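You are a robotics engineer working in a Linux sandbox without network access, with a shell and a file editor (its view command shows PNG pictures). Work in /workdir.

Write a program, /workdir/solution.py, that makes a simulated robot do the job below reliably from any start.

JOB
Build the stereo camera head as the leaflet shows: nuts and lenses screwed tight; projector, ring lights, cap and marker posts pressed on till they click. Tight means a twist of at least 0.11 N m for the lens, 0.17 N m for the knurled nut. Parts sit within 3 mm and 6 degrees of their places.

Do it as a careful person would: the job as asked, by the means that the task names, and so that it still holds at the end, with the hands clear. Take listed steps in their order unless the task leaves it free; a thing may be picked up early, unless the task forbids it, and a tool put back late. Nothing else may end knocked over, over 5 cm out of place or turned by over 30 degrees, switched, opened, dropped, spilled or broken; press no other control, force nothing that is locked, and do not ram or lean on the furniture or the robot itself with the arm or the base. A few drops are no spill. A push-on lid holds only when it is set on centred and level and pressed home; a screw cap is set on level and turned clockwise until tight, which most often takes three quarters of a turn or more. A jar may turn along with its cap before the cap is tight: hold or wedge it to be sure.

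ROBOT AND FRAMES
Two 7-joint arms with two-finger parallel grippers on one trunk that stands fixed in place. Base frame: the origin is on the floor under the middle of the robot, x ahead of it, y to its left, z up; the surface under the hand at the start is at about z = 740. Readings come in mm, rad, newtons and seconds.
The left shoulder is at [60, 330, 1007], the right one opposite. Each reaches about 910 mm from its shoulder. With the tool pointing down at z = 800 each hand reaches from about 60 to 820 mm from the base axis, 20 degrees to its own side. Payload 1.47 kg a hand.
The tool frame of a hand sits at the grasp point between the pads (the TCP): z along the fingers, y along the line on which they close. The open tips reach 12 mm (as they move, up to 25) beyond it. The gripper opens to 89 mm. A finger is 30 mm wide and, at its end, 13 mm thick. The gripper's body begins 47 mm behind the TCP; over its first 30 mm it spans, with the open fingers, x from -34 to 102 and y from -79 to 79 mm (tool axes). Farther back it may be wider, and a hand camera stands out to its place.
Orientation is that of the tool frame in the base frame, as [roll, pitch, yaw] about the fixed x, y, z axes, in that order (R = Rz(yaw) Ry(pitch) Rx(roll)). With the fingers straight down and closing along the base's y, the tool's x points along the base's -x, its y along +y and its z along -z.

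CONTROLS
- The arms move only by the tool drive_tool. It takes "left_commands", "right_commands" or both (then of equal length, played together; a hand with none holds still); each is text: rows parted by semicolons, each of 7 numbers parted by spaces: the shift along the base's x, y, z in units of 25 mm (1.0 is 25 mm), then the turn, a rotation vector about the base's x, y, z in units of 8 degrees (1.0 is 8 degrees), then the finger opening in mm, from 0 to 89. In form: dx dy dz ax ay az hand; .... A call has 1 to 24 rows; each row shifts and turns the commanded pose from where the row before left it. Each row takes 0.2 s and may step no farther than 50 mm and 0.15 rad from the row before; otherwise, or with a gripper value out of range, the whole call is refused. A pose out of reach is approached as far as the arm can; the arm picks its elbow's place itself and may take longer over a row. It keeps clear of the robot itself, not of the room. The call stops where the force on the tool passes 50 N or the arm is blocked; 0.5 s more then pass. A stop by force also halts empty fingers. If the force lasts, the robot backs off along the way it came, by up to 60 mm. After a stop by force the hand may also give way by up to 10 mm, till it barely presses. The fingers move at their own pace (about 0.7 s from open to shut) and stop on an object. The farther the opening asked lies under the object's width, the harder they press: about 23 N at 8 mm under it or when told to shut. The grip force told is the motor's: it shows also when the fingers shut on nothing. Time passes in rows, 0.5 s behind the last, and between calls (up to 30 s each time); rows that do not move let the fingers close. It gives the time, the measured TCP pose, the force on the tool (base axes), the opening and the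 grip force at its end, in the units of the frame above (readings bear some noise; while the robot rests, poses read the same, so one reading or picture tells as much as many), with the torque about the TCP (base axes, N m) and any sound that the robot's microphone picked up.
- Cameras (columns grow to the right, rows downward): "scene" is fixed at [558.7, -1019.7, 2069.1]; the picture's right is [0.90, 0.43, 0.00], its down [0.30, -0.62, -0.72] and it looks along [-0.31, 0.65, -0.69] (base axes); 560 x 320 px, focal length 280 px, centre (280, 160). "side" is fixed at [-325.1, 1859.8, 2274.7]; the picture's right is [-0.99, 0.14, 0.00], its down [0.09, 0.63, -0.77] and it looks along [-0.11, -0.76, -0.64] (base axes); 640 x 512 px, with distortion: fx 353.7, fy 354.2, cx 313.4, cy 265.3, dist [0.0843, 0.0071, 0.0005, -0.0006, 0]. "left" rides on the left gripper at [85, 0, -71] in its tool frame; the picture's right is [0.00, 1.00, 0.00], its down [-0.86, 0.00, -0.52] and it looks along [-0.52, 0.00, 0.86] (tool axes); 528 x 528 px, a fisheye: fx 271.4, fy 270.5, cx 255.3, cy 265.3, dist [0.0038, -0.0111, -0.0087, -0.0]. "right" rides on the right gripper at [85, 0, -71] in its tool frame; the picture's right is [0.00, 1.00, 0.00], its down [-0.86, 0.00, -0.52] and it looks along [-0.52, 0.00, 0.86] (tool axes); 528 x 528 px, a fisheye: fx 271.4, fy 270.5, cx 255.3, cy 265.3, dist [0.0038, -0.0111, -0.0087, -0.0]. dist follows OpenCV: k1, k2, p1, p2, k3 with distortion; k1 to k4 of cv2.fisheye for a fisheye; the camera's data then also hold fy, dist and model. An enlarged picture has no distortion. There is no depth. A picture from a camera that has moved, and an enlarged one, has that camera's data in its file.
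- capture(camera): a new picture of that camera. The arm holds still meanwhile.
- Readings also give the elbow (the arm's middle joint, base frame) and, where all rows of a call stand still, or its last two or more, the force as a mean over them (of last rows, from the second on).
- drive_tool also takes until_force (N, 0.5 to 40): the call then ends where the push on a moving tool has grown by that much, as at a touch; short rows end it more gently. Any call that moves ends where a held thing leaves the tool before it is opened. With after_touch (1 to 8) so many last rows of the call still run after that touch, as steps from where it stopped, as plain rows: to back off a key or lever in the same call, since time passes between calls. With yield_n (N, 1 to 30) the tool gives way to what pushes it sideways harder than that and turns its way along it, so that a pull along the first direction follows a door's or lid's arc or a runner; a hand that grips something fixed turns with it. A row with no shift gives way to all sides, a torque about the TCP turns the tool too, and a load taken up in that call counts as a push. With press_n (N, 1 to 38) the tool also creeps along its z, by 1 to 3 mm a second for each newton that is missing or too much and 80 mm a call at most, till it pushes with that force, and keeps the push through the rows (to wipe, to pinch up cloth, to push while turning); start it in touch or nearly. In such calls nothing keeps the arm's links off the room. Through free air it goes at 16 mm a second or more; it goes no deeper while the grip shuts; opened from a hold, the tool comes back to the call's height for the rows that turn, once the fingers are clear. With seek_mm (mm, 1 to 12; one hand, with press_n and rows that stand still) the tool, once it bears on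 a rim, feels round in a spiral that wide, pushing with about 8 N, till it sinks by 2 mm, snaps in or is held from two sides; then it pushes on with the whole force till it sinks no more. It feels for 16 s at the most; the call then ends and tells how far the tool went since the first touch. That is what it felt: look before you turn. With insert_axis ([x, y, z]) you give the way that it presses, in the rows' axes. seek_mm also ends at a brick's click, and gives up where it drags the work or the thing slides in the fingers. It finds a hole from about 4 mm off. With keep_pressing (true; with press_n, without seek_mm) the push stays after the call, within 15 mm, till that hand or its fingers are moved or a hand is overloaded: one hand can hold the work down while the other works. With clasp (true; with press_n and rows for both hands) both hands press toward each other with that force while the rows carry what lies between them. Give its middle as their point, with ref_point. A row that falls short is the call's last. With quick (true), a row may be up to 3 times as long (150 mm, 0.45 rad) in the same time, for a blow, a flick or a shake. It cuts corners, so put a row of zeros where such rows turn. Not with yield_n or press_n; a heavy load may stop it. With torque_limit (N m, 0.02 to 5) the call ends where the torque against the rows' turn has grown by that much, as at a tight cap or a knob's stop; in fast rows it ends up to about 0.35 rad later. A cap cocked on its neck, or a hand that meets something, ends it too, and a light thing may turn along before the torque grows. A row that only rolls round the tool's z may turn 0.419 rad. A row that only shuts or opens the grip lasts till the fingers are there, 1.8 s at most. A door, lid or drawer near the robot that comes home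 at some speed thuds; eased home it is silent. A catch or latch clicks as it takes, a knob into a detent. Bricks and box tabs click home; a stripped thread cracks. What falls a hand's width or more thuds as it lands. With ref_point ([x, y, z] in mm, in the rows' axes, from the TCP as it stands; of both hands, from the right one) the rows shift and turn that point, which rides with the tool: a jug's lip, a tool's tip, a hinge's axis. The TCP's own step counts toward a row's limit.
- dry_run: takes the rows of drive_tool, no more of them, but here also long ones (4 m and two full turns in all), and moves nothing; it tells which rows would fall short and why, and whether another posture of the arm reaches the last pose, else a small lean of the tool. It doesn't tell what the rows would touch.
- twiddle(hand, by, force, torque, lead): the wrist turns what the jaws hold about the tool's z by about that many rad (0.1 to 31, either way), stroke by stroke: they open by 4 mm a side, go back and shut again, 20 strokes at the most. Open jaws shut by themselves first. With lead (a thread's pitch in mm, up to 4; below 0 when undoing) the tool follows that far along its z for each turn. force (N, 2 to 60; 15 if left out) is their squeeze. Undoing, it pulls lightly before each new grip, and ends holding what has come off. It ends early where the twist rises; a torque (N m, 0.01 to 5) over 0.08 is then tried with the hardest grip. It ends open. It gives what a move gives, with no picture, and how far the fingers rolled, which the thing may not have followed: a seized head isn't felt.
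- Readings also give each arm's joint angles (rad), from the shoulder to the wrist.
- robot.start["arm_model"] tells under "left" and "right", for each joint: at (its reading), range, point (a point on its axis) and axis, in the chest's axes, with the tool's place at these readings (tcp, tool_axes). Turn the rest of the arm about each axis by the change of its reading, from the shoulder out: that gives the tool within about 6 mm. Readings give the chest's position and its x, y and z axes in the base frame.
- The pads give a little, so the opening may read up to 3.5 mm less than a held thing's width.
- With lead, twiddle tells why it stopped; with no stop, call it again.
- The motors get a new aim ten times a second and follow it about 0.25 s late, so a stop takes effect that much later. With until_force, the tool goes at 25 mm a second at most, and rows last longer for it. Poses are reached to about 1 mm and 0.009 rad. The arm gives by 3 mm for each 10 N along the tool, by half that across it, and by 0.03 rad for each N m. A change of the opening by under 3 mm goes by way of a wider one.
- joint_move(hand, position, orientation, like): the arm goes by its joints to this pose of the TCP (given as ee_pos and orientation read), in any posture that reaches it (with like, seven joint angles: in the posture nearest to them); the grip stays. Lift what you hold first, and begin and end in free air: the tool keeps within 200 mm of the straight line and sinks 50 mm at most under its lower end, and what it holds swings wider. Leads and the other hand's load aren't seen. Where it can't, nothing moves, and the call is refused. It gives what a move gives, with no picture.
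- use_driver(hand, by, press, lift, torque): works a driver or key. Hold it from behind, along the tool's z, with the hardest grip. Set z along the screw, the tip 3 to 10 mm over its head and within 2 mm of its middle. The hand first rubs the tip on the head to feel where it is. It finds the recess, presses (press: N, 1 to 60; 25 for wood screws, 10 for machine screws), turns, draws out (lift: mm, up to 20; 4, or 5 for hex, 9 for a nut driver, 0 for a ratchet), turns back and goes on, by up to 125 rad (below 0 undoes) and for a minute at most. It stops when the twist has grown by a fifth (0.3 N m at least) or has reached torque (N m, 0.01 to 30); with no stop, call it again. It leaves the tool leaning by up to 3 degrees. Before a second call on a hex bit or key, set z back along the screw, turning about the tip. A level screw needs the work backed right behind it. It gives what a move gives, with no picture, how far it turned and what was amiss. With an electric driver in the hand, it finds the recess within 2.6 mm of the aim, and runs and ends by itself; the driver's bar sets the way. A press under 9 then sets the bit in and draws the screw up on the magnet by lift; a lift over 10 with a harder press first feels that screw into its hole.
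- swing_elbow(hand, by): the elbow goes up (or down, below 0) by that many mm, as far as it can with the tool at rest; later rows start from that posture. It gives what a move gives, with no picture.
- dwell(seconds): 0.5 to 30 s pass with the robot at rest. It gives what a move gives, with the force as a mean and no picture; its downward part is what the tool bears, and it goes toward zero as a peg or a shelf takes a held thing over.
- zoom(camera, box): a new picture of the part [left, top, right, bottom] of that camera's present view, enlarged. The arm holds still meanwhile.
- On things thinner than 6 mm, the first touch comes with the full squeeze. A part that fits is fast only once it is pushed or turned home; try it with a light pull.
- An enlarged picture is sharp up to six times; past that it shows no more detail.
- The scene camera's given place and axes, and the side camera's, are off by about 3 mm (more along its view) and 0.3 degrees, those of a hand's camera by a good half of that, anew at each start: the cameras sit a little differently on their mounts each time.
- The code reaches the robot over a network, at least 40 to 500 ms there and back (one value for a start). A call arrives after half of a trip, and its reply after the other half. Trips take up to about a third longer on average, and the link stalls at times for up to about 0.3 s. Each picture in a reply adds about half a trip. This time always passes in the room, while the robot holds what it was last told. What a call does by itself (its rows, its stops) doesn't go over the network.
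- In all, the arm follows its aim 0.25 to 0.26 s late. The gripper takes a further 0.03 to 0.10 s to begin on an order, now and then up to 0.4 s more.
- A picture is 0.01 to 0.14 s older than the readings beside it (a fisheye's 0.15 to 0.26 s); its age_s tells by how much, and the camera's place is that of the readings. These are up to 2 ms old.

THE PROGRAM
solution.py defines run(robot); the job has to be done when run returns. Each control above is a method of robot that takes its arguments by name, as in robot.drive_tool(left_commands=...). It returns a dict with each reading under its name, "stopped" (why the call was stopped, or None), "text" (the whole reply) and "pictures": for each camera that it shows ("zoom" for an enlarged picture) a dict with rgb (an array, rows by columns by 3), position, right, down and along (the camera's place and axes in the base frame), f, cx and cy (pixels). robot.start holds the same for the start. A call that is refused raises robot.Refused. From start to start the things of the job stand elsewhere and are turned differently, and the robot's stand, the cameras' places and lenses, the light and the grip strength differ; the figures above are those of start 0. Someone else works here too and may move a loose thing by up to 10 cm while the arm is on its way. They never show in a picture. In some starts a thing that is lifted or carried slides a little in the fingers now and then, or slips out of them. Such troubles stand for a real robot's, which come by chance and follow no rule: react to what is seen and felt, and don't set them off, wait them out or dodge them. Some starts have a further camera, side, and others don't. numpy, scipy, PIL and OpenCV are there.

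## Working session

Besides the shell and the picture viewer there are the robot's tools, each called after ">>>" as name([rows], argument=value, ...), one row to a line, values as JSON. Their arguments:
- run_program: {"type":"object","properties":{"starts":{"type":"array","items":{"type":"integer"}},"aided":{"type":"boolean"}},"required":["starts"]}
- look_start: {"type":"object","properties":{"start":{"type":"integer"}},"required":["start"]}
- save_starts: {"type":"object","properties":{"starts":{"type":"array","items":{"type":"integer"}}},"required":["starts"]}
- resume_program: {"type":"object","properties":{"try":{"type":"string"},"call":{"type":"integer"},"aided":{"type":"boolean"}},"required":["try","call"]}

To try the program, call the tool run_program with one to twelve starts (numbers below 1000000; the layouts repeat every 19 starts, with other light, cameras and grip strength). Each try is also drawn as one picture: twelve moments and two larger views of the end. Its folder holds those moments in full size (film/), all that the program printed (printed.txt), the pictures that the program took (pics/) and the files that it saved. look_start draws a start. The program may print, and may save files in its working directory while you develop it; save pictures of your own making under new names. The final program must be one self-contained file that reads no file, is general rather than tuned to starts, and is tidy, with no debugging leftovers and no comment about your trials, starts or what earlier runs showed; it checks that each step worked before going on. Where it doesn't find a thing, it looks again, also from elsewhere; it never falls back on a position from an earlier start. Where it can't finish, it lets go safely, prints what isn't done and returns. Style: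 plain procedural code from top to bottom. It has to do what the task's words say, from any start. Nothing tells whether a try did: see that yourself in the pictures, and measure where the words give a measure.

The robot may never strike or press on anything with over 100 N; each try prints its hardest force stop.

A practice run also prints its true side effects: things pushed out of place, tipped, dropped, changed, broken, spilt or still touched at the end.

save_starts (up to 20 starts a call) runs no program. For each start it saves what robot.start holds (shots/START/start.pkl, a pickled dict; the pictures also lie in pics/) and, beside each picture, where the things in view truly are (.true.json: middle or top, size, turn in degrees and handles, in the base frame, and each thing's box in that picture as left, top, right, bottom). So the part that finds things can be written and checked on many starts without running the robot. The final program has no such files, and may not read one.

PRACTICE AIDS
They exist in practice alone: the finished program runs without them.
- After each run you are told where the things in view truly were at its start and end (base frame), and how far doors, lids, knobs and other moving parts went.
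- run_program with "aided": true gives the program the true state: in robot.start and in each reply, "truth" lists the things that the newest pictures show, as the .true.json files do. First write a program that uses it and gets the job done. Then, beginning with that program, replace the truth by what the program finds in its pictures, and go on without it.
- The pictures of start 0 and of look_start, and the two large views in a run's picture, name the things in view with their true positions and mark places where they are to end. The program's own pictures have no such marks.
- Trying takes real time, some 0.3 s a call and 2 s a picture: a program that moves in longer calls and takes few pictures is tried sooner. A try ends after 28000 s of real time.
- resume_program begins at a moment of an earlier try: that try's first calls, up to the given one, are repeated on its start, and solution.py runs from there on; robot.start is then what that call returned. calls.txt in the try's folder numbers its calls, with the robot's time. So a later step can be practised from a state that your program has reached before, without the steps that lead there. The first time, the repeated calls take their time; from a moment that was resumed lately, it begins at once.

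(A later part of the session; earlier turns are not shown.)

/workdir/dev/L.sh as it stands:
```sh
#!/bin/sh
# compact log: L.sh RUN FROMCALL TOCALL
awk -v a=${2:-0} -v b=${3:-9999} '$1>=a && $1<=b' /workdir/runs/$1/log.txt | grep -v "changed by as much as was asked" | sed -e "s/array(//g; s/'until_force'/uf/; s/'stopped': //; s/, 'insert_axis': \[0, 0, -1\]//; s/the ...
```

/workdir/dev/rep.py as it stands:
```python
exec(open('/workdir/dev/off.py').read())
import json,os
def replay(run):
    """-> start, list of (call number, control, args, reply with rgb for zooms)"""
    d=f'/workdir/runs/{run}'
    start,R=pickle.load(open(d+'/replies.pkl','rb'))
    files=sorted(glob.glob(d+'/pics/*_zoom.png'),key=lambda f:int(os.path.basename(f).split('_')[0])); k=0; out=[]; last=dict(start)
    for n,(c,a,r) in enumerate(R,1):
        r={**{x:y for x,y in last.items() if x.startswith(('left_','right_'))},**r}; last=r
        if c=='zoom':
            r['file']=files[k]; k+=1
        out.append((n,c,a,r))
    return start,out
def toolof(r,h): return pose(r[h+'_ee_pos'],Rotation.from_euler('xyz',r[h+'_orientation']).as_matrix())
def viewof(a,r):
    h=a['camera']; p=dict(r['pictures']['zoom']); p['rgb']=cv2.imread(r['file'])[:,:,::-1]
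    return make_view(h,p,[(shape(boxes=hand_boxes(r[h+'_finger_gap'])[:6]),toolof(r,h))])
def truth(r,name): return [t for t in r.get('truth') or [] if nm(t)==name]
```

>>> run_program(starts=[304,305,306,307,308,309,310,311,312,313], aided=false)

```text
start 304: the program ran to its end; ended at 851 s after 483 calls; force stops 0; side effects: none; picture: runs/032_start304/film.png
truly, at the start (base frame, mm): face plate middle [738.0, 13.0, 744.0], turned -90.0 degrees; camera module middle [699.0, 272.0, 761.0], turned 164.0 degrees; camera module middle [553.0, -229.0, 761.0], turned 30.0 degrees; dot projector middle [468.0, 179.0, 765.0], turned 91.0 degrees; diffuser cap middle [429.0, 112.0, 746.0], turned 123.0 degrees; lens middle [523.0, 299.0, 759.0], turned -42.0 degrees; ring light middle [545.0, 182.0, 747.0], turned -178.0 degrees; knurled nut middle [610.0, 293.0, 748.0], turned -43.0 degrees; lens middle [575.0, -403.0, 759.0], turned 93.0 degrees; ring light middle [741.0, -201.0, 747.0], turned 48.0 degrees; knurled nut middle [621.0, -212.0, 748.0], turned 160.0 degrees; marker post middle [460.0, 50.0, 789.0], turned 90.0 degrees; marker post middle [460.0, -10.0, 789.0], turned 90.0 degrees; marker post middle [460.0, -70.0, 789.0], turned 90.0 degrees; stereo head body middle [595.0, -10.0, 767.0], turned -90.0 degrees
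truly, at the end (base frame, mm): face plate middle [592.0, -15.0, 782.0], turned -91.0 degrees; camera module middle [592.0, 49.0, 769.0], turned 90.0 degrees; camera module middle [592.0, -79.0, 769.0], turned 91.0 degrees; dot projector middle [592.0, -15.0, 773.0], turned 90.0 degrees; diffuser cap middle [592.0, -15.0, 795.0], turned 107.0 degrees; lens middle [592.0, 49.0, 805.0], turned -57.0 degrees; ring light middle [592.0, 49.0, 794.0], turned 167.0 degrees; knurled nut middle [600.0, 105.0, 795.0], turned -77.0 degrees; lens middle [592.0, -79.0, 805.0], turned 123.0 degrees; ring light middle [591.0, -79.0, 794.0], turned 77.0 degrees; knurled nut middle [599.0, -135.0, 795.0], turned 172.0 degrees; marker post middle [542.0, 85.0, 789.0], turned 104.0 degrees; marker post middle [541.0, -125.0, 789.0], turned 69.0 degrees; marker post middle [642.0, -45.0, 789.0], turned 74.0 degrees; red plug middle [445.0, -518.0, 747.0], turned 0.0 degrees; white plug middle [534.0, -565.0, 746.0], turned 0.0 degrees
The stereo camera head is built.

start 305: the program ran to its end; ended at 816 s after 455 calls; force stops 0; side effects: none; picture: runs/032_start305/film.png
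truly, at the start (base frame, mm): face plate middle [696.0, -49.0, 744.0], turned -95.0 degrees; camera module middle [573.0, 181.0, 761.0], turned -66.0 degrees; camera module middle [539.0, -236.0, 761.0], turned -160.0 degrees; dot projector middle [389.0, 311.0, 765.0], turned 79.0 degrees; diffuser cap middle [450.0, -120.0, 746.0], turned 88.0 degrees; lens middle [619.0, 255.0, 759.0], turned -58.0 degrees; ring light middle [465.0, 245.0, 747.0], turned 0.0 degrees; knurled nut middle [763.0, 245.0, 748.0], turned 171.0 degrees; lens middle [569.0, -413.0, 759.0], turned -94.0 degrees; ring light middle [696.0, -261.0, 747.0], turned 68.0 degrees; knurled nut middle [459.0, -219.0, 748.0], turned 133.0 degrees; marker post middle [410.0, 50.0, 789.0], turned 90.0 degrees; marker post middle [410.0, -10.0, 789.0], turned 90.0 degrees; marker post middle [410.0, -70.0, 789.0], turned 90.0 degrees; stereo head body middle [545.0, -10.0, 767.0], turned -90.0 degrees
truly, at the end (base frame, mm): face plate middle [541.0, -8.0, 782.0], turned -90.0 degrees; camera module middle [541.0, 55.0, 769.0], turned -88.0 degrees; camera module middle [543.0, -73.0, 769.0], turned -89.0 degrees; dot projector middle [542.0, -9.0, 773.0], turned 90.0 degrees; diffuser cap middle [542.0, -9.0, 795.0], turned 12.0 degrees; lens middle [541.0, 55.0, 805.0], turned -71.0 degrees; ring light middle [541.0, 56.0, 794.0], turned -14.0 degrees; knurled nut middle [548.0, 111.0, 795.0], turned 77.0 degrees; lens middle [543.0, -73.0, 805.0], turned -62.0 degrees; ring light middle [542.0, -72.0, 794.0], turned 85.0 degrees; knurled nut middle [551.0, -129.0, 795.0], turned 130.0 degrees; marker post middle [490.0, 90.0, 789.0], turned 106.0 degrees; marker post middle [493.0, -120.0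, 789.0], turned 76.0 degrees; marker post middle [592.0, -38.0, 789.0], turned 76.0 degrees; red plug middle [395.0, -518.0, 747.0], turned 0.0 degrees; white plug middle [484.0, -565.0, 746.0], turned 0.0 degrees
The stereo camera head is built.

start 306: the program ran to its end; ended at 807 s after 452 calls; force stops 0; side effects: none; picture: runs/032_start306/film.png
truly, at the start (base frame, mm): face plate middle [617.0, -70.0, 744.0], turned 92.0 degrees; camera module middle [362.0, 140.0, 761.0], turned -52.0 degrees; camera module middle [458.0, -305.0, 761.0], turned 78.0 degrees; dot projector middle [643.0, 110.0, 765.0], turned 36.0 degrees; diffuser cap middle [364.0, -420.0, 746.0], turned 129.0 degrees; lens middle [439.0, 184.0, 759.0], turned -12.0 degrees; ring light middle [705.0, 193.0, 747.0], turned -118.0 degrees; knurled nut middle [447.0, 118.0, 748.0], turned 156.0 degrees; lens middle [535.0, -321.0, 759.0], turned -46.0 degrees; ring light middle [657.0, -268.0, 747.0], turned 152.0 degrees; knurled nut middle [656.0, -368.0, 748.0], turned 141.0 degrees; marker post middle [360.0, -50.0, 789.0], turned 90.0 degrees; marker post middle [360.0, -110.0, 789.0], turned 90.0 degrees; marker post middle [360.0, -170.0, 789.0], turned 90.0 degrees; stereo head body middle [495.0, -110.0, 767.0], turned -90.0 degrees
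truly, at the end (base frame, mm): face plate middle [495.0, -110.0, 782.0], turned -90.0 degrees; camera module middle [495.0, -46.0, 769.0], turned -90.0 degrees; camera module middle [494.0, -174.0, 769.0], turned 91.0 degrees; dot projector middle [494.0, -110.0, 773.0], turned 89.0 degrees; diffuser cap middle [494.0, -110.0, 795.0], turned 174.0 degrees; lens middle [495.0, -46.0, 805.0], turned -25.0 degrees; ring light middle [495.0, -46.0, 794.0], turned -149.0 degrees; knurled nut middle [504.0, 10.0, 795.0], turned 118.0 degrees; lens middle [494.0, -174.0, 805.0], turned -15.0 degrees; ring light middle [494.0, -174.0, 794.0], turned 167.0 degrees; knurled nut middle [501.0, -230.0, 795.0], turned 157.0 degrees; marker post middle [445.0, -9.0, 789.0], turned 89.0 degrees; marker post middle [443.0, -219.0, 789.0], turned 59.0 degrees; marker post middle [544.0, -140.0, 789.0], turned 89.0 degrees; stereo head body middle [494.0, -110.0, 767.0], turned -91.0 degrees; red plug middle [345.0, -618.0, 747.0], turned 0.0 degrees
The stereo camera head is built.

start 307: the program ran to its end; ended at 1021 s after 483 calls; force stops 0; side effects: none; picture: runs/032_start307/film.png
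truly, at the start (base frame, mm): face plate middle [736.0, 71.0, 744.0], turned -78.0 degrees; camera module middle [476.0, 245.0, 761.0], turned -76.0 degrees; camera module middle [494.0, -229.0, 761.0], turned -55.0 degrees; dot projector middle [512.0, 363.0, 765.0], turned -70.0 degrees; diffuser cap middle [731.0, -155.0, 746.0], turned 158.0 degrees; lens middle [550.0, 235.0, 759.0], turned 8.0 degrees; ring light middle [651.0, 305.0, 747.0], turned 72.0 degrees; knurled nut middle [729.0, 264.0, 748.0], turned -154.0 degrees; lens middle [765.0, -224.0, 759.0], turned 133.0 degrees; ring light middle [536.0, -368.0, 747.0], turned 34.0 degrees; knurled nut middle [527.0, -139.0, 748.0], turned -88.0 degrees; marker post middle [460.0, 100.0, 789.0], turned 90.0 degrees; marker post middle [460.0, 40.0, 789.0], turned 90.0 degrees; marker post middle [460.0, -20.0, 789.0], turned 90.0 degrees; stereo head body middle [595.0, 40.0, 767.0], turned -90.0 degrees
truly, at the end (base frame, mm): face plate middle [594.0, 39.0, 782.0], turned -90.0 degrees; camera module middle [594.0, 103.0, 769.0], turned -88.0 degrees; camera module middle [594.0, -25.0, 769.0], turned 1.0 degrees; dot projector middle [594.0, 39.0, 773.0], turned -90.0 degrees; diffuser cap middle [594.0, 39.0, 795.0], turned 174.0 degrees; lens middle [594.0, 103.0, 805.0], turned -6.0 degrees; ring light middle [594.0, 103.0, 794.0], turned 42.0 degrees; knurled nut middle [601.0, 159.0, 795.0], turned 168.0 degrees; lens middle [594.0, -25.0, 805.0], turned 164.0 degrees; ring light middle [594.0, -25.0, 794.0], turned 64.0 degrees; knurled nut middle [603.0, -81.0, 795.0], turned -122.0 degrees; marker post middle [543.0, 139.0, 789.0], turned 90.0 degrees; marker post middle [545.0,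 -71.0, 789.0], turned 76.0 degrees; marker post middle [644.0, 10.0, 789.0], turned 105.0 degrees; red plug middle [445.0, -468.0, 747.0], turned 0.0 degrees; white plug middle [534.0, -515.0, 746.0], turned 0.0 degrees
Trying again: the projector is not where it was.
The stereo camera head is built.

start 308: the program ran to its end; ended at 904 s after 434 calls; force stops 0; side effects: none; picture: runs/032_start308/film.png
truly, at the start (base frame, mm): face plate middle [561.0, 89.0, 744.0], turned -89.0 degrees; camera module middle [553.0, 299.0, 761.0], turned 16.0 degrees; camera module middle [304.0, -190.0, 761.0], turned -18.0 degrees; dot projector middle [375.0, 370.0, 765.0], turned 148.0 degrees; diffuser cap middle [590.0, -90.0, 746.0], turned -110.0 degrees; lens middle [393.0, 265.0, 759.0], turned 172.0 degrees; ring light middle [673.0, 182.0, 747.0], turned -96.0 degrees; knurled nut middle [461.0, 262.0, 748.0], turned -99.0 degrees; lens middle [539.0, -249.0, 759.0], turned -177.0 degrees; ring light middle [382.0, -88.0, 747.0], turned -90.0 degrees; knurled nut middle [407.0, -191.0, 748.0], turned 73.0 degrees; marker post middle [310.0, 150.0, 789.0], turned 90.0 degrees; marker post middle [310.0, 90.0, 789.0], turned 90.0 degrees; marker post middle [310.0, 30.0, 789.0], turned 90.0 degrees; stereo head body middle [445.0, 90.0, 767.0], turned -90.0 degrees
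truly, at the end (base frame, mm): face plate middle [443.0, 90.0, 782.0], turned -89.0 degrees; camera module middle [443.0, 154.0, 769.0], turned 2.0 degrees; camera module middle [444.0, 26.0, 769.0], turned 2.0 degrees; dot projector middle [443.0, 90.0, 773.0], turned 90.0 degrees; diffuser cap middle [443.0, 90.0, 795.0], turned -95.0 degrees; lens middle [443.0, 154.0, 805.0], turned 160.0 degrees; ring light middle [442.0, 154.0, 794.0], turned -110.0 degrees; knurled nut middle [451.0, 210.0, 795.0], turned -117.0 degrees; lens middle [444.0, 26.0, 805.0], turned -144.0 degrees; ring light middle [444.0, 26.0, 794.0], turned -89.0 degrees; knurled nut middle [452.0, -30.0, 795.0], turned 69.0 degrees; marker post middle [393.0, 190.0, 789.0], turned 105.0 degrees; marker post middle [394.0, -20.0, 789.0], turned 91.0 degrees; marker post middle [493.0, 61.0, 789.0], turned 121.0 degrees; red plug middle [295.0, -418.0, 747.0], turned 0.0 degrees; yellow plug middle [472.0, -408.0, 746.0], turned 0.0 degrees
The stereo camera head is built.

start 309: the program ran to its end; ended at 3061 s after 1446 calls; force stops 0; side effects: none; picture: runs/032_start309/film.png
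truly, at the start (base frame, mm): face plate middle [622.0, 176.0, 744.0], turned -96.0 degrees; camera module middle [700.0, 354.0, 761.0], turned -113.0 degrees; camera module middle [347.0, -288.0, 761.0], turned 155.0 degrees; dot projector middle [451.0, 379.0, 765.0], turned -25.0 degrees; diffuser cap middle [485.0, -110.0, 746.0], turned 131.0 degrees; lens middle [394.0, 215.0, 759.0], turned -153.0 degrees; ring light middle [403.0, 301.0, 747.0], turned 55.0 degrees; knurled nut middle [469.0, 302.0, 748.0], turned 180.0 degrees; lens middle [409.0, -145.0, 759.0], turned 107.0 degrees; ring light middle [566.0, -110.0, 747.0], turned -156.0 degrees; knurled nut middle [446.0, -201.0, 748.0], turned -148.0 degrees; marker post middle [360.0, 150.0, 789.0], turned 90.0 degrees; marker post middle [360.0, 90.0, 789.0], turned 90.0 degrees; marker post middle [360.0, 30.0, 789.0], turned 90.0 degrees; stereo head body middle [495.0, 90.0, 767.0], turned -90.0 degrees; leaflet middle [849.0, -10.0, 873.0], turned -82.0 degrees
truly, at the end (base frame, mm): face plate middle [493.0, 91.0, 782.0], turned -88.0 degrees; camera module middle [492.0, 155.0, 769.0], turned -177.0 degrees; dot projector middle [493.0, 91.0, 773.0], turned -89.0 degrees; diffuser cap middle [493.0, 91.0, 795.0], turned 147.0 degrees; lens middle [492.0, 155.0, 805.0], turned -150.0 degrees; ring light middle [495.0, 28.0, 808.0], turned 19.0 degrees; knurled nut middle [498.0, 211.0, 795.0], turned 118.0 degrees; lens middle [495.0, 27.0, 805.0], turned 123.0 degrees; ring light middle [495.0, 27.0, 794.0], turned -128.0 degrees; knurled nut middle [504.0, -29.0, 795.0], turned -145.0 degrees; marker post middle [360.0, 150.0, 789.0], turned 90.0 degrees; marker post middle [360.0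, 90.0, 789.0], turned 90.0 degrees; marker post middle [360.0, 30.0, 789.0], turned 90.0 degrees; red plug middle [345.0, -418.0, 747.0], turned 0.0 degrees; white plug middle [434.0, -465.0, 746.0], turned 0.0 degrees; yellow plug middle [522.0, -408.0, 746.0], turned 0.0 degrees
Trying again: the body is not where it was.
Trying again: the ring light is not where it was.
Trying again: the ring light does not get home.
Trying again: the body is not where it was.
Trying again: the ring light is not where it was put.
Trying again: the body is not where it was.
Trying again: the ring light is not where it was put.
Trying again: the body is not where it was.
Trying again: the body is not where it was.
Trying again: the ring light is not where it was put.
Not done: ring light, ring light, marker post, marker post, marker post.

start 310: the program ran to its end; ended at 1023 s after 504 calls; force stops 0; side effects: none; picture: runs/032_start310/film.png
truly, at the start (base frame, mm): face plate middle [668.0, 57.0, 744.0], turned -95.0 degrees; camera module middle [461.0, 201.0, 761.0], turned -96.0 degrees; camera module middle [602.0, -204.0, 761.0], turned 87.0 degrees; dot projector middle [611.0, 332.0, 765.0], turned 83.0 degrees; diffuser cap middle [592.0, 46.0, 746.0], turned 71.0 degrees; lens middle [541.0, 281.0, 759.0], turned -58.0 degrees; ring light middle [627.0, 254.0, 747.0], turned -135.0 degrees; knurled nut middle [378.0, 189.0, 748.0], turned -64.0 degrees; lens middle [622.0, -272.0, 759.0], turned -144.0 degrees; ring light middle [493.0, -258.0, 747.0], turned -69.0 degrees; knurled nut middle [332.0, -388.0, 748.0], turned -172.0 degrees; marker post middle [360.0, 50.0, 789.0], turned 90.0 degrees; marker post middle [360.0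, -10.0, 789.0], turned 90.0 degrees; marker post middle [360.0, -70.0, 789.0], turned 90.0 degrees; stereo head body middle [495.0, -10.0, 767.0], turned -90.0 degrees
truly, at the end (base frame, mm): face plate middle [494.0, -12.0, 782.0], turned -90.0 degrees; camera module middle [496.0, 52.0, 769.0], turned -89.0 degrees; camera module middle [495.0, -76.0, 769.0], turned 91.0 degrees; dot projector middle [495.0, -12.0, 773.0], turned 90.0 degrees; diffuser cap middle [495.0, -12.0, 795.0], turned 42.0 degrees; lens middle [496.0, 52.0, 805.0], turned -72.0 degrees; ring light middle [495.0, 52.0, 794.0], turned -149.0 degrees; knurled nut middle [504.0, 108.0, 795.0], turned -85.0 degrees; lens middle [495.0, -76.0, 805.0], turned -128.0 degrees; ring light middle [494.0, -76.0, 794.0], turned -54.0 degrees; knurled nut middle [503.0, -132.0, 795.0], turned -164.0 degrees; marker post middle [446.0, 89.0, 789.0], turned -36.0 degrees; marker post middle [445.0, -121.0, 789.0], turned 76.0 degrees; marker post middle [545.0, -42.0, 789.0], turned 75.0 degrees; red plug middle [345.0, -518.0, 747.0], turned 0.0 degrees; yellow plug middle [522.0, -508.0, 746.0], turned 0.0 degrees
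Trying again: the marker post slipped out of the fingers.
The stereo camera head is built.

start 311: the program ran to its end; ended at 1773 s after 758 calls; force stops 0; side effects: none; picture: runs/032_start311/film.png
truly, at the start (base frame, mm): face plate middle [662.0, -9.0, 744.0], turned 69.0 degrees; camera module middle [453.0, 308.0, 761.0], turned 152.0 degrees; camera module middle [383.0, -56.0, 761.0], turned 110.0 degrees; dot projector middle [387.0, 261.0, 765.0], turned -161.0 degrees; diffuser cap middle [597.0, -195.0, 746.0], turned 148.0 degrees; lens middle [372.0, 431.0, 759.0], turned -176.0 degrees; ring light middle [683.0, 261.0, 747.0], turned 116.0 degrees; knurled nut middle [526.0, 363.0, 748.0], turned 58.0 degrees; lens middle [394.0, -251.0, 759.0], turned -98.0 degrees; ring light middle [392.0, -145.0, 747.0], turned 111.0 degrees; knurled nut middle [401.0, 104.0, 748.0], turned -63.0 degrees; marker post middle [360.0, 150.0, 789.0], turned 90.0 degrees; marker post middle [360.0, 90.0, 789.0], turned 90.0 degrees; marker post middle [360.0, 30.0, 789.0], turned 90.0 degrees; stereo head body middle [495.0, 90.0, 767.0], turned -90.0 degrees; leaflet middle [867.0, 53.0, 873.0], turned -94.0 degrees
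truly, at the end (base frame, mm): face plate middle [493.0, 91.0, 782.0], turned -90.0 degrees; camera module middle [493.0, 154.0, 769.0], turned 91.0 degrees; camera module middle [493.0, 26.0, 769.0], turned 91.0 degrees; dot projector middle [493.0, 90.0, 773.0], turned -89.0 degrees; diffuser cap middle [493.0, 90.0, 795.0], turned 178.0 degrees; lens middle [493.0, 154.0, 805.0], turned -138.0 degrees; ring light middle [493.0, 155.0, 794.0], turned 100.0 degrees; knurled nut middle [501.0, 210.0, 795.0], turned 13.0 degrees; lens middle [493.0, 26.0, 805.0], turned -67.0 degrees; ring light middle [493.0, 27.0, 794.0], turned 126.0 degrees; knurled nut middle [501.0, -30.0, 795.0], turned -171.0 degrees; marker post middle [443.0, -20.0, 789.0], turned 75.0 degrees; marker post middle [154.0, 116.0, 54.0], turned 87.0 degrees; marker post middle [543.0, 60.0, 789.0], turned 105.0 degrees; red plug middle [345.0, -418.0, 747.0], turned 0.0 degrees; white plug middle [434.0, -465.0, 746.0], turned 0.0 degrees
Trying again: the nut slipped out of the fingers.
Trying again: the lens slipped out of the fingers.
The marker post is nowhere to be seen.
Not done: marker post.

start 312: the program ran to its end; ended at 809 s after 464 calls; force stops 0; side effects: none; picture: runs/032_start312/film.png
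truly, at the start (base frame, mm): face plate middle [737.0, -101.0, 744.0], turned -96.0 degrees; camera module middle [409.0, 232.0, 761.0], turned 85.0 degrees; camera module middle [393.0, -228.0, 761.0], turned -54.0 degrees; dot projector middle [441.0, 312.0, 765.0], turned -143.0 degrees; diffuser cap middle [649.0, -7.0, 746.0], turned 154.0 degrees; lens middle [503.0, 298.0, 759.0], turned 47.0 degrees; ring light middle [696.0, 165.0, 747.0], turned -83.0 degrees; knurled nut middle [525.0, 352.0, 748.0], turned -87.0 degrees; lens middle [476.0, -345.0, 759.0], turned -49.0 degrees; ring light middle [424.0, -100.0, 747.0], turned -8.0 degrees; knurled nut middle [451.0, -163.0, 748.0], turned 88.0 degrees; marker post middle [410.0, 100.0, 789.0], turned 90.0 degrees; marker post middle [410.0, 40.0, 789.0], turned 90.0 degrees; marker post middle [410.0, -20.0, 789.0], turned 90.0 degrees; stereo head body middle [545.0, 40.0, 767.0], turned -90.0 degrees; red plug middle [395.0, -468.0, 747.0], turned 0.0 degrees
truly, at the end (base frame, mm): face plate middle [544.0, 39.0, 782.0], turned -90.0 degrees; camera module middle [544.0, 104.0, 769.0], turned 92.0 degrees; camera module middle [545.0, -24.0, 769.0], turned 2.0 degrees; dot projector middle [545.0, 40.0, 773.0], turned -90.0 degrees; diffuser cap middle [545.0, 40.0, 795.0], turned 169.0 degrees; lens middle [544.0, 104.0, 805.0], turned 34.0 degrees; ring light middle [544.0, 103.0, 794.0], turned -97.0 degrees; knurled nut middle [552.0, 160.0, 795.0], turned -87.0 degrees; lens middle [545.0, -24.0, 805.0], turned -17.0 degrees; ring light middle [544.0, -25.0, 794.0], turned 7.0 degrees; knurled nut middle [553.0, -80.0, 795.0], turned 67.0 degrees; marker post middle [494.0, 139.0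, 789.0], turned 105.0 degrees; marker post middle [495.0, -71.0, 789.0], turned 76.0 degrees; marker post middle [595.0, 10.0, 789.0], turned 75.0 degrees; red plug middle [395.0, -468.0, 747.0], turned 0.0 degrees; white plug middle [484.0, -515.0, 746.0], turned 0.0 degrees
The stereo camera head is built.

start 313: the program ran to its end; ended at 786 s after 453 calls; force stops 0; side effects: none; picture: runs/032_start313/film.png
truly, at the start (base frame, mm): face plate middle [706.0, 97.0, 744.0], turned -115.0 degrees; camera module middle [719.0, 297.0, 761.0], turned -143.0 degrees; camera module middle [779.0, -238.0, 761.0], turned 85.0 degrees; dot projector middle [409.0, 247.0, 765.0], turned -8.0 degrees; diffuser cap middle [474.0, -215.0, 746.0], turned -85.0 degrees; lens middle [544.0, 283.0, 759.0], turned 31.0 degrees; ring light middle [380.0, 172.0, 747.0], turned -173.0 degrees; knurled nut middle [631.0, 298.0, 748.0], turned 82.0 degrees; lens middle [513.0, -147.0, 759.0], turned 114.0 degrees; ring light middle [462.0, -354.0, 747.0], turned -97.0 degrees; knurled nut middle [418.0, -247.0, 748.0], turned -163.0 degrees; marker post middle [410.0, 100.0, 789.0], turned 90.0 degrees; marker post middle [410.0, 40.0, 789.0], turned 90.0 degrees; marker post middle [410.0, -20.0, 789.0], turned 90.0 degrees; stereo head body middle [545.0, 40.0, 767.0], turned -90.0 degrees; red plug middle [395.0, -468.0, 747.0], turned 0.0 degrees
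truly, at the end (base frame, mm): face plate middle [543.0, 40.0, 782.0], turned -90.0 degrees; camera module middle [545.0, 104.0, 769.0], turned -180.0 degrees; camera module middle [544.0, -24.0, 769.0], turned -179.0 degrees; dot projector middle [544.0, 40.0, 773.0], turned -91.0 degrees; diffuser cap middle [544.0, 40.0, 795.0], turned -56.0 degrees; lens middle [545.0, 104.0, 805.0], turned 16.0 degrees; ring light middle [544.0, 104.0, 794.0], turned -144.0 degrees; knurled nut middle [553.0, 160.0, 795.0], turned 61.0 degrees; lens middle [544.0, -24.0, 805.0], turned 130.0 degrees; ring light middle [543.0, -24.0, 794.0], turned -51.0 degrees; knurled nut middle [551.0, -80.0, 795.0], turned -170.0 degrees; marker post middle [495.0, 140.0, 789.0], turned 105.0 degrees; marker post middle [494.0, -70.0, 789.0], turned 76.0 degrees; marker post middle [594.0, 10.0, 789.0], turned 91.0 degrees; red plug middle [395.0, -468.0, 747.0], turned 0.0 degrees; white plug middle [484.0, -515.0, 746.0], turned 0.0 degrees
The stereo camera head is built.
```

```bash
cd /workdir; cat dev/M.sh; echo; grep -n "==\|back off" runs/032_start309/log.txt | cut -c1-170; echo; grep -n "==\|back off" runs/032_start311/log.txt | cut -c1-170
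```

```text
#!/bin/sh
/workdir/dev/L.sh "$@" | grep -v " rel \| body 0\| seat \|  thing 0\| thing 0\| load 0\|inspect\|entered True\|pushed True\|the force on\|twidd\| stock \|it sank and\|raked \[0. 0. 0\|parked\|snap\|tight True\|torque_limit" | sed -e 's/np.float64//g'

1:   3    12 == projector (0, 0)
22:  55   124 == camera module (0, -64)
40:  78   154 == camera module (0, 64)
58: 101   188 == face plate (0, 0)
76: 121   213 == nut (8, -120.3)
103: 172   326 == nut (8, 120.3)
129: 222   434 == lens (0, -64)
156: 269   530 == lens (0, 64)
180: 313   616 == cap (0, 0)
200: 342   658 == ring light (0, -64)
219: 368   690 !! back off  the body is not where it was score 0.42 []
354: 570  1098 !! back off  the ring light is not where it was score 0.44 []
562: 866  1654 !! back off  the ring light does not get home score 0.28 []
575: 946  1829 !! back off  the body is not where it was score 0.0 []
589:1024  2019 !! back off  the ring light is not where it was put score 0.0 []
603:1115  2240 !! back off  the body is not where it was score 0.0 []
617:1197  2443 !! back off  the ring light is not where it was put score 0.0 []
630:1279  2633 !! back off  the body is not where it was score 0.0 []
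644:1357  2831 !! back off  the body is not where it was score 0.0 []
658:1442  3045 !! back off  the ring light is not where it was put score 0.0 []

1:   3     8 == projector (0, 0)
22:  56   126 == camera module (0, -64)
37:  78   160 == camera module (0, 64)
56: 102   198 == face plate (0, 0)
77: 135   263 == nut (8, -120.3)
82: 149   290 !! back off  the nut slipped out of the fingers score 0.81 []
132: 335   822 == nut (8, 120.3)
158: 385   945 == lens (0, -64)
184: 431  1048 == lens (0, 64)
189: 445  1073 !! back off  the lens slipped out of the fingers score 0.78 []
223: 542  1310 == cap (0, 0)
242: 568  1352 == ring light (0, -64)
259: 589  1385 == ring light (0, 64)
278: 614  1425 == marker post (50, -30)
296: 637  1458 == marker post (-50, -110)
315: 660  1490 == marker post (-50, 100)
```

View /workdir/runs/032_start309/film.png

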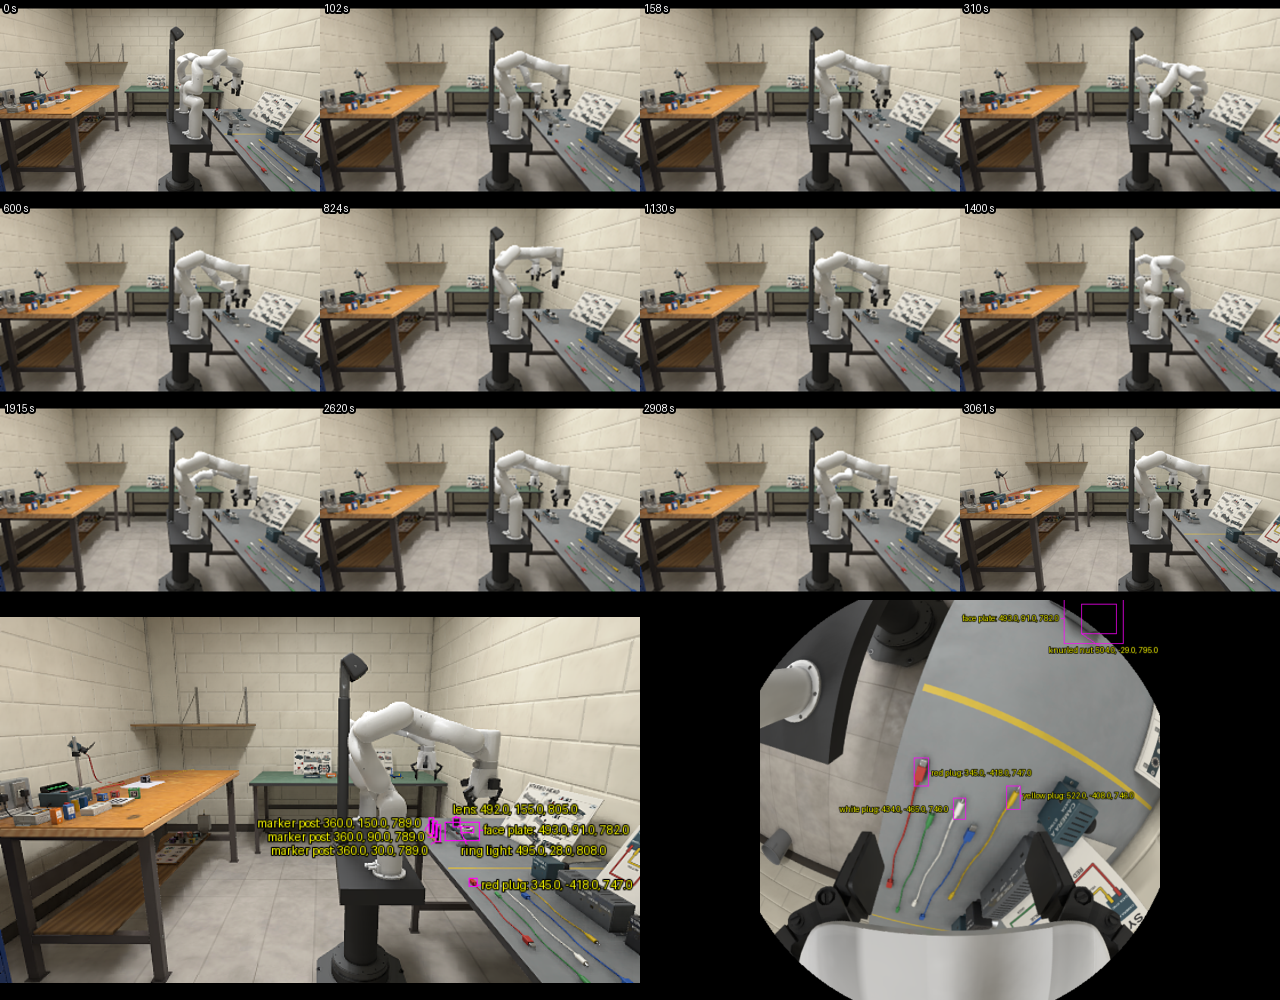

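```bash
cd /workdir; sed -n 196,260p runs/032_start309/log.txt | sed -e 's/np.float64//g' | cut -c1-230
```

```text
 339   655      rel [ 0.4 -0.8 -0.2] 0.3  {'until_force': 14}
 339   655   pushed True
 342   658   body 0.67 moved [-0.4  0.5  0. ] 1.2 -
 342   658   inspect 0.83 height 0.4 off [0. 0.] -
 342   658 == ring light (0, -64)
 342   658 plan ('right', 4, (0.0, 0.0, 0.0, 1.0), 'tilt', 0, 0, 'at', array([ 565.4, -110.2,  740. ]), 'yaw', -105, '->', -89, 70, 70)
 346   664   thing 0.75 moved [ 0.6 -0.5  0. ] -
 348   666   thing 0.86 moved [0.2 1.4 0. ] -
 356   674   load 0.81 slid [0.4 0.1 2.3] [ 0.9 -0.1  0. ] -
 356   674   body 0.83 moved [-0.2  1.1  0. ] 1.14 -
 356   674   seat 0.55 shift [ 0.3 -0.3]
 357   676      rel [ 0.8  0.3 40.7] 0.2  {'until_force': 6}
 358   677      rel [ 1.1 -0.7 40.5] 0.2  {'until_force': 6}
 359   678      rel [-0.1  0.5 41.6] 0.2  {'until_force': 6}
 360   680      rel [-0.1 -0.1 32. ] 0.3  {'until_force': 3}
 360   680   entered True
 361   680      rel [-0.  -0.1 32. ] 0.3  {}
 362   683      rel [0.6 0.3 4.6] 0.3  {'until_force': 6}
 363   685     drive {'until_force': 6} {'stopped': 'the force on the tool changed by as much as was asked', 'heard': 'snap'} [493.8, 28.5, 811.6] F [0.2, 3.6, -1.0] gap 53.3
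 363   685      rel [0.2 0.8 1.8] 0.2 stop {'until_force': 6}
 364   686      rel [0.2 0.8 1.8] 0.1  {'until_force': 10}
 365   688      rel [ 0.2  1.1 -0.2] 0.1  {'until_force': 14}
 365   688   pushed True
 368   690 !! back off  the body is not where it was score 0.42 []
 384   718   body 0.81 moved [ 0.1 -0.   0. ] 1.23 -
 384   718   inspect 0.8 height 1.0 off [0.  0.2] -
 384   718   on seat? False
 390   727   hunt ring light [ 344.  644. -121.  179.] [(0.43, [326, -88, 764], 47), (0.23, [534, 173, 847], 85), (0.22, [370, 139, 787], 90), (0.22, [353, 138, 779], 90), (0.22, [363, 166, 764], 90)] truth [] cpu 7
 398   751   examined ring light 0.14 [ 296.8 -106.1  766.1] tilt 108 - cpu 5
 398   751   hunt ring light [ 210  900 -560  560] [(0.56, [329, -276, 766], 101), (0.52, [355, -276, 766], 101), (0.43, [766, -163, 768], 59), (0.39, [741, 119, 761], 120), (0.32, [723, 124, 760], 62)] truth [] cpu 4
 404   772   examined ring light 0.11 [ 324.9 -278.9  752.7] tilt 104 - cpu 4
 411   790   examined ring light 0.09 [ 355.3 -278.9  763.3] tilt 95 - cpu 4
 418   808   examined ring light 0.27 [ 764.2 -163.5  765.4] tilt 114 - cpu 5
 434   841   body 0.81 moved [-0.1  0.1 -0. ] 1.19 -
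 434   841   inspect 0.8 height 0.9 off [0.  0.2] -
 434   841   on seat? False
 440   850   hunt ring light [369. 669. -96. 204.] [(0.21, [505, 201, 841], 95), (0.21, [501, 203, 846], 85), (0.2, [452, 188, 770], 58), (0.19, [451, 188, 770], 122), (0.19, [389, 108, 824], 90)] truth [] cpu 7
 440   850   hunt ring light [ 210  900 -560  560] [(0.7, [801, 191, 761], 99), (0.64, [819, 194, 766], 99), (0.53, [762, -181, 773], 61), (0.52, [770, -204, 766], 119), (0.49, [810, -548, 766], 64)] truth [] cpu 4
 449   877   examined ring light 0.13 [786.5 203.1 749.4] tilt 110 - cpu 7
 457   901   examined ring light 0.25 [ 763.6 -161.2  768.2] tilt 114 - cpu 6
 464   921   examined ring light 0.26 [ 767.3 -185.9  766.5] tilt 115 - cpu 5
 464   921 stock [('ring', [402, 301], 0), ('mark', [360, 150], 0), ('mark', [360, 29], 0), ('mark', [360, 89], 0)] body [491.2  90.9 740. ] 1.2
 464   921 plan ('left', 2, (0.0, 0.0, 0.0, 1.0), 'tilt', 0, 0, 'at', array([401.8, 301. , 740. ]), 'yaw', 120, '->', 91, 70, 70)
 469   937   thing 0.89 moved [-0.4  0.2  0. ] -
 471   939   thing 0.82 moved [0.2 0.1 0. ] -
 479   948   load 0.77 slid [-0.5  0.   0. ] [ 1.  -0.4  0. ] -
 479   948   body 0.79 moved [ 0.7 -0.1  0. ] 1.28 -
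 479   948   seat 0.46 shift [-0.3 -0.1]
 480   950      rel [-0.1 -0.3 41.3] 0.2  {'until_force': 6}
 481   952      rel [-0.2  1.  30.8] 0.3  {'until_force': 3}
 481   952   entered True
 482   953      rel [-0.3  1.  30.7] 0.3  {}
 483   956     drive {'until_force': 6} {'stopped': 'the force on the tool changed by as much as was asked'} [494.3, 27.2, 826.6] F [-0.8, 0.8, 0.9] gap 53.4
 483   956      rel [ 0.7 -0.  13.3] 0.3 stop {'until_force': 6}
 484   957     drive {'until_force': 6} {'stopped': 'the force on the tool changed by as much as was asked'} [494.5, 27.3, 826.6] F [0.0, 1.5, -0.2] gap 53.4
 484   957      rel [ 0.9  0.1 13.3] 0.3 stop {'until_force': 6}
 485   959     drive {'until_force': 10} {'stopped': 'the force on the tool changed by as much as was asked'} [494.6, 27.0, 826.6] F [-0.4, 0.1, 1.0] gap 53.4
 485   959      rel [ 1.  -0.3 13.3] 0.4 stop {'until_force': 10}
 486   960     drive {'until_force': 10} {'stopped': 'the force on the tool changed by as much as was asked'} [494.3, 27.1, 826.6] F [-0.1, -0.3, 0.6] gap 53.4
 486   960      rel [ 0.7 -0.2 13.3] 0.4 stop {'until_force': 10}
 487   962     drive {'until_force': 14} {'stopped': 'the force on the tool changed by as much as was asked'} [494.5, 26.9, 826.5] F [-0.5, -1.1, 0.8] gap 53.4
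 487   962      rel [ 0.9 -0.4 13.2] 0.4 stop {'until_force': 14}
 488   964     drive {'until_force': 14} {'stopped': 'the force on the tool changed by as much as was asked'} [495.2, 27.0, 826.5] F [0.4, 1.0, 0.9] gap 53.4
 488   964      rel [ 1.6 -0.2 13.2] 0.3 stop {'until_force': 14}
 489   965      rel [ 1.8 -0.5 13. ] 0.5  {'until_force': 20}
```

```bash
cd /workdir; sed -n 275,340p runs/032_start311/log.txt | sed -e 's/np.float64//g' | cut -c1-260
```

```text
 611  1422   pushed True
 614  1425   body 0.74 moved [-0.6 -1.8  0. ] 0.12 -
 614  1425   inspect 0.84 height 1.8 off [0.1 0.1] -
 614  1425 == marker post (50, -30)
 614  1425 plan ('left', 1, (0.0, 0.0, 0.0, 1.0), 'tilt', 0, 0, 'at', array([360.9,  31.4, 748. ]), 'yaw', 90, '->', 105, 35, 35)
 617  1430   thing 0.75 moved [-0.4  0.7  0. ] -
 619  1433   thing 0.77 moved [-0.3 -0.2  0. ] -
 628  1445   load 0.73 slid [-2.1 -1.4  1.7] [-1.2  2.  -0. ] -
 628  1445   body 0.75 moved [-0.3  0.3  0. ] 0.06 -
 628  1445   seat 0.55 shift [0.3 0. ]
 629  1448      rel [-0.5 -1.2 14.4] 0.2  {'until_force': 6}
 630  1448      rel [-0.5 -1.2 14.3] 0.2  {'until_force': 6}
 631  1450      rel [-0.4 -0.2 14.2] 0.2  {'until_force': 6}
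 632  1452      rel [-0.3  0.2  3. ] 0.2  {'until_force': 3}
 632  1452   entered True
 633  1453      rel [-0.2  0.2  3. ] 0.2  {}
 634  1455     drive {'until_force': 6} {'heard': 'snap'} [542.2, 61.5, 831.0] F [-2.0, -0.2, 3.4] gap 17.3
 634  1455      rel [0.1 0.5 0.8] 0.2  {'until_force': 6}
 634  1455   pushed True
 637  1458   body 0.72 moved [ 0.  -0.2  0. ] 0.14 -
 637  1458   inspect 0.67 height -0.0 off [-0.1 -0. ] -
 637  1458 == marker post (-50, -110)
 637  1458 plan ('left', 3, (0.0, 0.0, 0.0, 1.0), 'tilt', 0, 0, 'at', array([361.5, 151.1, 748. ]), 'yaw', 105, '->', 90, 35, 35)
 640  1462   thing 0.69 moved [-1.6  0.6  0. ] -
 642  1465   thing 0.78 moved [-0.2 -0.1  0. ] -
 651  1476   load 0.75 slid [ 0.9 -0.5  0.6] [-0.4 -0.5 -0. ] -
 651  1476   body 0.77 moved [0.8 0.6 0. ] 0.18 -
 651  1476   seat 0.53 shift [-0.2 -0.8]
 652  1479      rel [ 0.9 -0.4 13. ] 0.2  {'until_force': 6}
 653  1480      rel [ 0.8  0.5 13. ] 0.2  {'until_force': 6}
 654  1481      rel [-0.1  0.7 14.3] 0.2  {'until_force': 6}
 655  1483     drive {'until_force': 3} {'stopped': 'the force on the tool changed by as much as was asked'} [444.0, -18.6, 843.3] F [-0.1, 0.0, -0.1] gap 17.8
 655  1483      rel [ 0.4 -0.1 11.3] 0.2 stop {'until_force': 3}
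 656  1486     drive {'press_n': 6, 'seek_mm': 3, 'insert_axis': [0, 0, -1]} {'stopped': 'it sank and bears again, or is held from two sides', 'the left tool went since the first touch': '[-0.4, 0.1, -0.7]', 'heard': 'snap'} [443.3, -18.2, 832.6] F [-0.3, -0.2
 656  1486      rel [-0.3  0.4  0.6] 0.1 stop {'press_n': 6}
 656  1486   entered True
 657  1487      rel [-0.4  0.4  0.6] 0.1  {}
 657  1487   pushed True
 660  1490   body 0.74 moved [ 0.2 -0.6  0. ] 0.18 -
 660  1490   inspect 0.69 height -0.1 off [-0.3 -0. ] -
 660  1490 == marker post (-50, 100)
 673  1505   hunt marker post [ 210  900 -560  560] [(0.31, [687, 488, 749], 95), (0.12, [631, -338, 766], 115), (0.11, [499, -26, 776], 5), (0.1, [521, 196, 775], 45), (0.09, [485, -18, 777], 44)] truth [] cpu 6
 680  1534   examined marker post 0.17 [688.  486.9 782.5] tilt 15 - cpu 6
 693  1558   hunt marker post [ 210  900 -560  560] [(0.39, [604, -333, 752], 71), (0.36, [608, -329, 768], 124), (0.34, [719, 486, 752], 92), (0.32, [597, -329, 770], 103), (0.24, [454, -5, 760], 98)] truth [] cpu 6
 701  1590   examined marker post 0.19 [ 611.4 -345.5  745.8] tilt 83 - cpu 7
 710  1619   examined marker post 0.16 [716.2 478.3 741.3] tilt 88 - cpu 6
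 718  1643   examined marker post 0.24 [ 616.  -349.8  823.2] tilt 97 - cpu 11
 731  1672   hunt marker post [ 210  900 -560  560] [(0.33, [666, 486, 751], 98), (0.28, [485, 200, 778], 45), (0.26, [712, -418, 767], 57), (0.17, [589, -399, 780], 2), (0.16, [598, -338, 767], 105)] truth [] cpu 6
 739  1703   examined marker post 0.17 [670.2 485.8 783.9] tilt 14 - cpu 8
 746  1727   examined marker post 0.24 [500.6 177.1 822.6] tilt 107 - cpu 9
 755  1758   examined marker post 0.18 [ 689.  -434.3  866.6] tilt 12 - cpu 7
 755  1758 stock [] body [494.1  91.9 740. ] 0.1
 757  1773 truth []
 757  1773 end built 13 cpu 320
```

```bash
cd /workdir; sed -n 1,4p runs/032_start311/log.txt | sed -e 's/np.float64//g' | cut -c1-260; sed -n 77,135p runs/032_start311/log.txt | sed -e 's/np.float64//g' | grep -v " rel \|twidd"| cut -c1-330;  sed -n 184,200p runs/032_start311/log.txt | sed -e 's/np.float64//g' | grep -v " rel \|twidd"| cut -c1-330; grep -n "thud\|heard" runs/032_start311/log.txt | grep -v snap | cut -c1-200; cat dev/pics3.py
```

```text
   3     8 == projector (0, 0)
  15    20   leaflet [(array([776.2,  53. ]), -4), (array([ 626.5, -388.7]), 91)]
  31    75 cameras [array([-0.1, -0.1,  1.3,  0. ,  0. ,  0. ]), array([ 1.1, -0.7, -1. , -0.1, -0. ,  0. ])]
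  31    75 stock 14 body [495.5  90.5 740. ] 0.0
 135   263 == nut (8, -120.3)
 135   263 plan ('left', 20, (0.0, -7.0, 0.0, 1.0), 'tilt', 0, 0, 'at', array([401.7, 105.3, 740. ]), 'yaw', -180, '->', 105, 37, 41)
 139   271   thing 0.78 moved [-1.3 -1.2  0. ] -
 141   273   thing 0.81 moved [-0.1  0.2  0. ] -
 146   282     drive {} {'stopped': 'the held thing left the tool', 'heard': 'thud, thud'} [401.8, 104.7, 862.6] F [-0.1, 0.2, -0.7] gap 19.5
 149   290 !! back off  the nut slipped out of the fingers score 0.81 []
 170   333   hunt marker post [211. 511. -59. 241.] [(0.35, [502, 110, 793], 64), (0.27, [449, 36, 773], 129), (0.26, [463, 161, 756], 104), (0.26, [474, 180, 792], 90), (0.26, [462, 34, 783], 46)] truth [] cpu 7
 177   356   examined marker post 0.2 [511.4  86.3 840.8] tilt 1 - cpu 8
 184   379   examined marker post 0.23 [457.4  31.1 766.6] tilt 62 - cpu 8
 191   402   examined marker post 0.23 [479.1 169.1 782.3] tilt 52 - cpu 8
 198   426   hunt nut [250. 550. -45. 255.] [(0.55, [531, 164, 763], 69), (0.44, [444, 182, 764], 118), (0.38, [431, 39, 747], 11), (0.38, [389, 22, 758], 108), (0.34, [430, 39, 756], 88)] truth [] cpu 7
 205   448   examined nut 0.24 [519.8 147.6 800.2] tilt 63 - cpu 10
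 212   474   examined nut 0.37 [453.  186.6 764.7] tilt 99 - cpu 10
 219   500   examined nut 0.61 [429.7  38.8 753.8] tilt 91 - cpu 15
 239   554   hunt marker post [236. 536. -34. 266.] [(0.28, [460, -1, 771], 130), (0.27, [485, 147, 807], 130), (0.26, [456, 40, 786], 56), (0.26, [482, -8, 803], 60), (0.25, [467, 37, 813], 59)] truth [] cpu 7
 246   579   examined marker post 0.15 [465.2  14.8 790.8] tilt 51 - cpu 8
 254   606   examined marker post 0.23 [502.8 128.6 793.8] tilt 53 - cpu 8
 261   630   examined marker post 0.2 [466.   36.6 791.4] tilt 47 - cpu 8
 261   630 stock [('ring', [685, 263], 0), ('ring', [393, -145], 0), ('lens', [395, -251], 0), ('lens', [373, 433], 0), ('mark', [361, 31], 0), ('mark', [362, 151], 0), ('cap', [597, -195], 0), ('nut', [527, 365], 0), ('nut', [422, 34], 91)] body [496.3  92.  740. ] 0.1
 261   630 plan ('left', 126, (0.0, 75.0, 0.0, 0.3), 'tilt', 91, 28, 'at', array([422.5,  34.3, 753.9]), 'yaw', -148, '->', 90, 32, 41)
 263   651   thing 0.72 moved [ 1.   0.  -0.2] -
 265   654   thing 0.76 moved [0.6 0.3 0. ] -
 274   674     drive {'until_force': 3} {'stopped': 'the force on the tool changed by as much as was asked'} [616.5, 108.2, 770.6] F [-0.1, -0.7, 0.1] gap 24.2
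 276   676   set down [616.3  96.1 743.4] 28
 282   688   examined nut 0.78 [616.6  99.  748.5] tilt 0 - cpu 6
 282   688 plan ('left', 4, (0.0, 0.0, 0.0, 1.0), 'tilt', 0, 0, 'at', array([616.6,  99. , 740. ]), 'yaw', 105, '->', 90, 41, 41)
 284   700   thing 0.83 moved [-0.6  0.6  0. ] -
 286   703   thing 0.82 moved [-0.1 -0.1  0. ] -
 294   713   load 0.79 slid [0.5 0.2 2. ] [ 0.9 -0.9  0. ] -
 294   713   body 0.83 moved [-1.1  1.   0. ] 0.28 -
 294   713   seat 0.61 shift [-0.6 -1. ]
 298   719     drive {'until_force': 3} {'stopped': 'the force on the tool changed by as much as was asked'} [498.4, -29.1, 824.3] F [1.0, 0.6, 1.0] gap 24.8
 300   722     drive {'until_force': 3} {'stopped': 'the force on the tool changed by as much as was asked'} [502.6, -27.4, 824.3] F [-0.2, 0.9, 0.6] gap 24.8
 304   727     drive {'until_force': 3} {'stopped': 'the force on the tool changed by as much as was asked'} [502.9, -29.8, 822.9] F [1.0, -0.1, 0.8] gap 24.8
 304   727   entered True
 307   730   body 0.77 moved [0.1 1.  0. ] -0.01 -
 307   730   inspect 0.78 height 5.8 off [-0.1 -0.1] -
 307   730 plan ('right', 3, (0.0, 0.0, 0.0, 1.0), 'tilt', 0, 0, 'at', array([502.8, -27.5, 791.8]), 'yaw', -90, '->', -90, 41, 41)
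 310   737   thing 0.79 moved [-0.4 -3.6  0. ] -
 312   740   thing 0.75 moved [-0.  0.  0.] -
 331   809     drive {'torque_limit': 0.1375} {'stopped': 'the torque grew by the amount asked'} [502.4, -31.4, 815.1] F [-2.0, -1.4, 1.0] gap 23.8
 332   820   tight True calls 16
 335   822   body 0.68 moved [-0.7 -3.8  0. ] 0.42 -
 335   822   inspect 0.73 height 2.3 off [-0.2  0. ] -
 335   822 == nut (8, 120.3)
 335   822 plan ('left', 0, (0.0, 0.0, 0.0, 1.0), 'tilt', 0, 0, 'at', array([527. , 364.9, 740. ]), 'yaw', 135, '->', 105, 41, 41)
 339   831   thing 0.79 moved [-0.6 -0.6  0. ] -
 341   833   thing 0.73 moved [-0.7  0.1  0. ] -
 431  1048 == lens (0, 64)
 431  1048 plan ('left', 0, (0.0, 0.0, 0.0, 1.0), 'tilt', 0, 0, 'at', array([373.2, 432.7, 740. ]), 'yaw', 150, '->', 105, 48, 48)
 435  1056   thing 0.83 moved [-0.9 -1.1  0. ] -
 437  1059   thing 0.78 moved [-0.1  0.1  0. ] -
 444  1070     drive {'until_force': 2} {'stopped': 'the held thing left the tool'} [373.4, 429.4, 851.7] F [-0.5, -0.7, 0.0] gap 26.8
 445  1073 !! back off  the lens slipped out of the fingers score 0.78 []
 455  1092   parked left J1 2.423 -> [-0.01, -0.536, -0.044]
 468  1123   examined lens 0.53 [358.  398.4 757.5] tilt 86 - cpu 6
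 481  1148 stock [('ring', [685, 263], 0), ('ring', [393, -144], 0), ('mark', [361, 31], 0), ('mark', [362, 151], 0), ('cap', [597, -195], 0), ('lens', [366, 416], 86)] body [494.1  92.  740. ] 0.0
 481  1148 plan ('left', 70, (0.0, 52.5, 0.0, 0.3), 'tilt', 86, 0, 'at', array([366.1, 416.1, 756.2]), 'yaw', 65, '->', 90, 48, 48)
 484  1174   thing 0.84 moved [0.3 0.6 0.9] -
 486  1176   thing 0.85 moved [-0.5 -0.3  0.1] -
 494  1194     drive {'until_force': 3} {'stopped': 'the force on the tool changed by as much as was asked'} [614.6, 90.4, 777.9] F [-0.3, -0.2, 0.3] gap 31.9
 496  1197   set down [614.1  72.1 740. ] 0
 502  1209   examined lens 0.77 [615.2  71.9 759.5] tilt 0 - cpu 7
 502  1209 plan ('left', 0, (0.0, 0.0, 0.0, 1.0), 'tilt', 0, 0, 'at', array([615.2,  71.9, 740. ]), 'yaw', 105, '->', 105, 48, 48)
 504  1222   thing 0.83 moved [-0.6  0.7  0. ] -
81: 146   282     drive {} {'stopped': 'the held thing left the tool', 'heard': 'thud, thud'} [401.8, 104.7, 862.6] F [-0.1, 0.2, -0.7] gap 19.5
import sys
exec(open('/workdir/dev/rep.py').read())
rows=[]
for spec in sys.argv[1:]:
    run,ns=spec.split(':'); ns=list(map(int,ns.split(',')))
    start,R=replay(run); ims=[]
    for n,c,a,r in R:
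        if c=='zoom' and n in ns:
            im=cv2.imread(r['file']); im=cv2.resize(im,(420,420)); cv2.putText(im,f"{run[-3:]}:{n}",(5,20),0,0.7,(0,255,255),2); ims.append(im)
    while len(ims)<3: ims.append(np.zeros((420,420,3),np.uint8))
    rows.append(np.hstack(ims[:3]))
cv2.imwrite('/workdir/v/a.png',np.vstack(rows))
```

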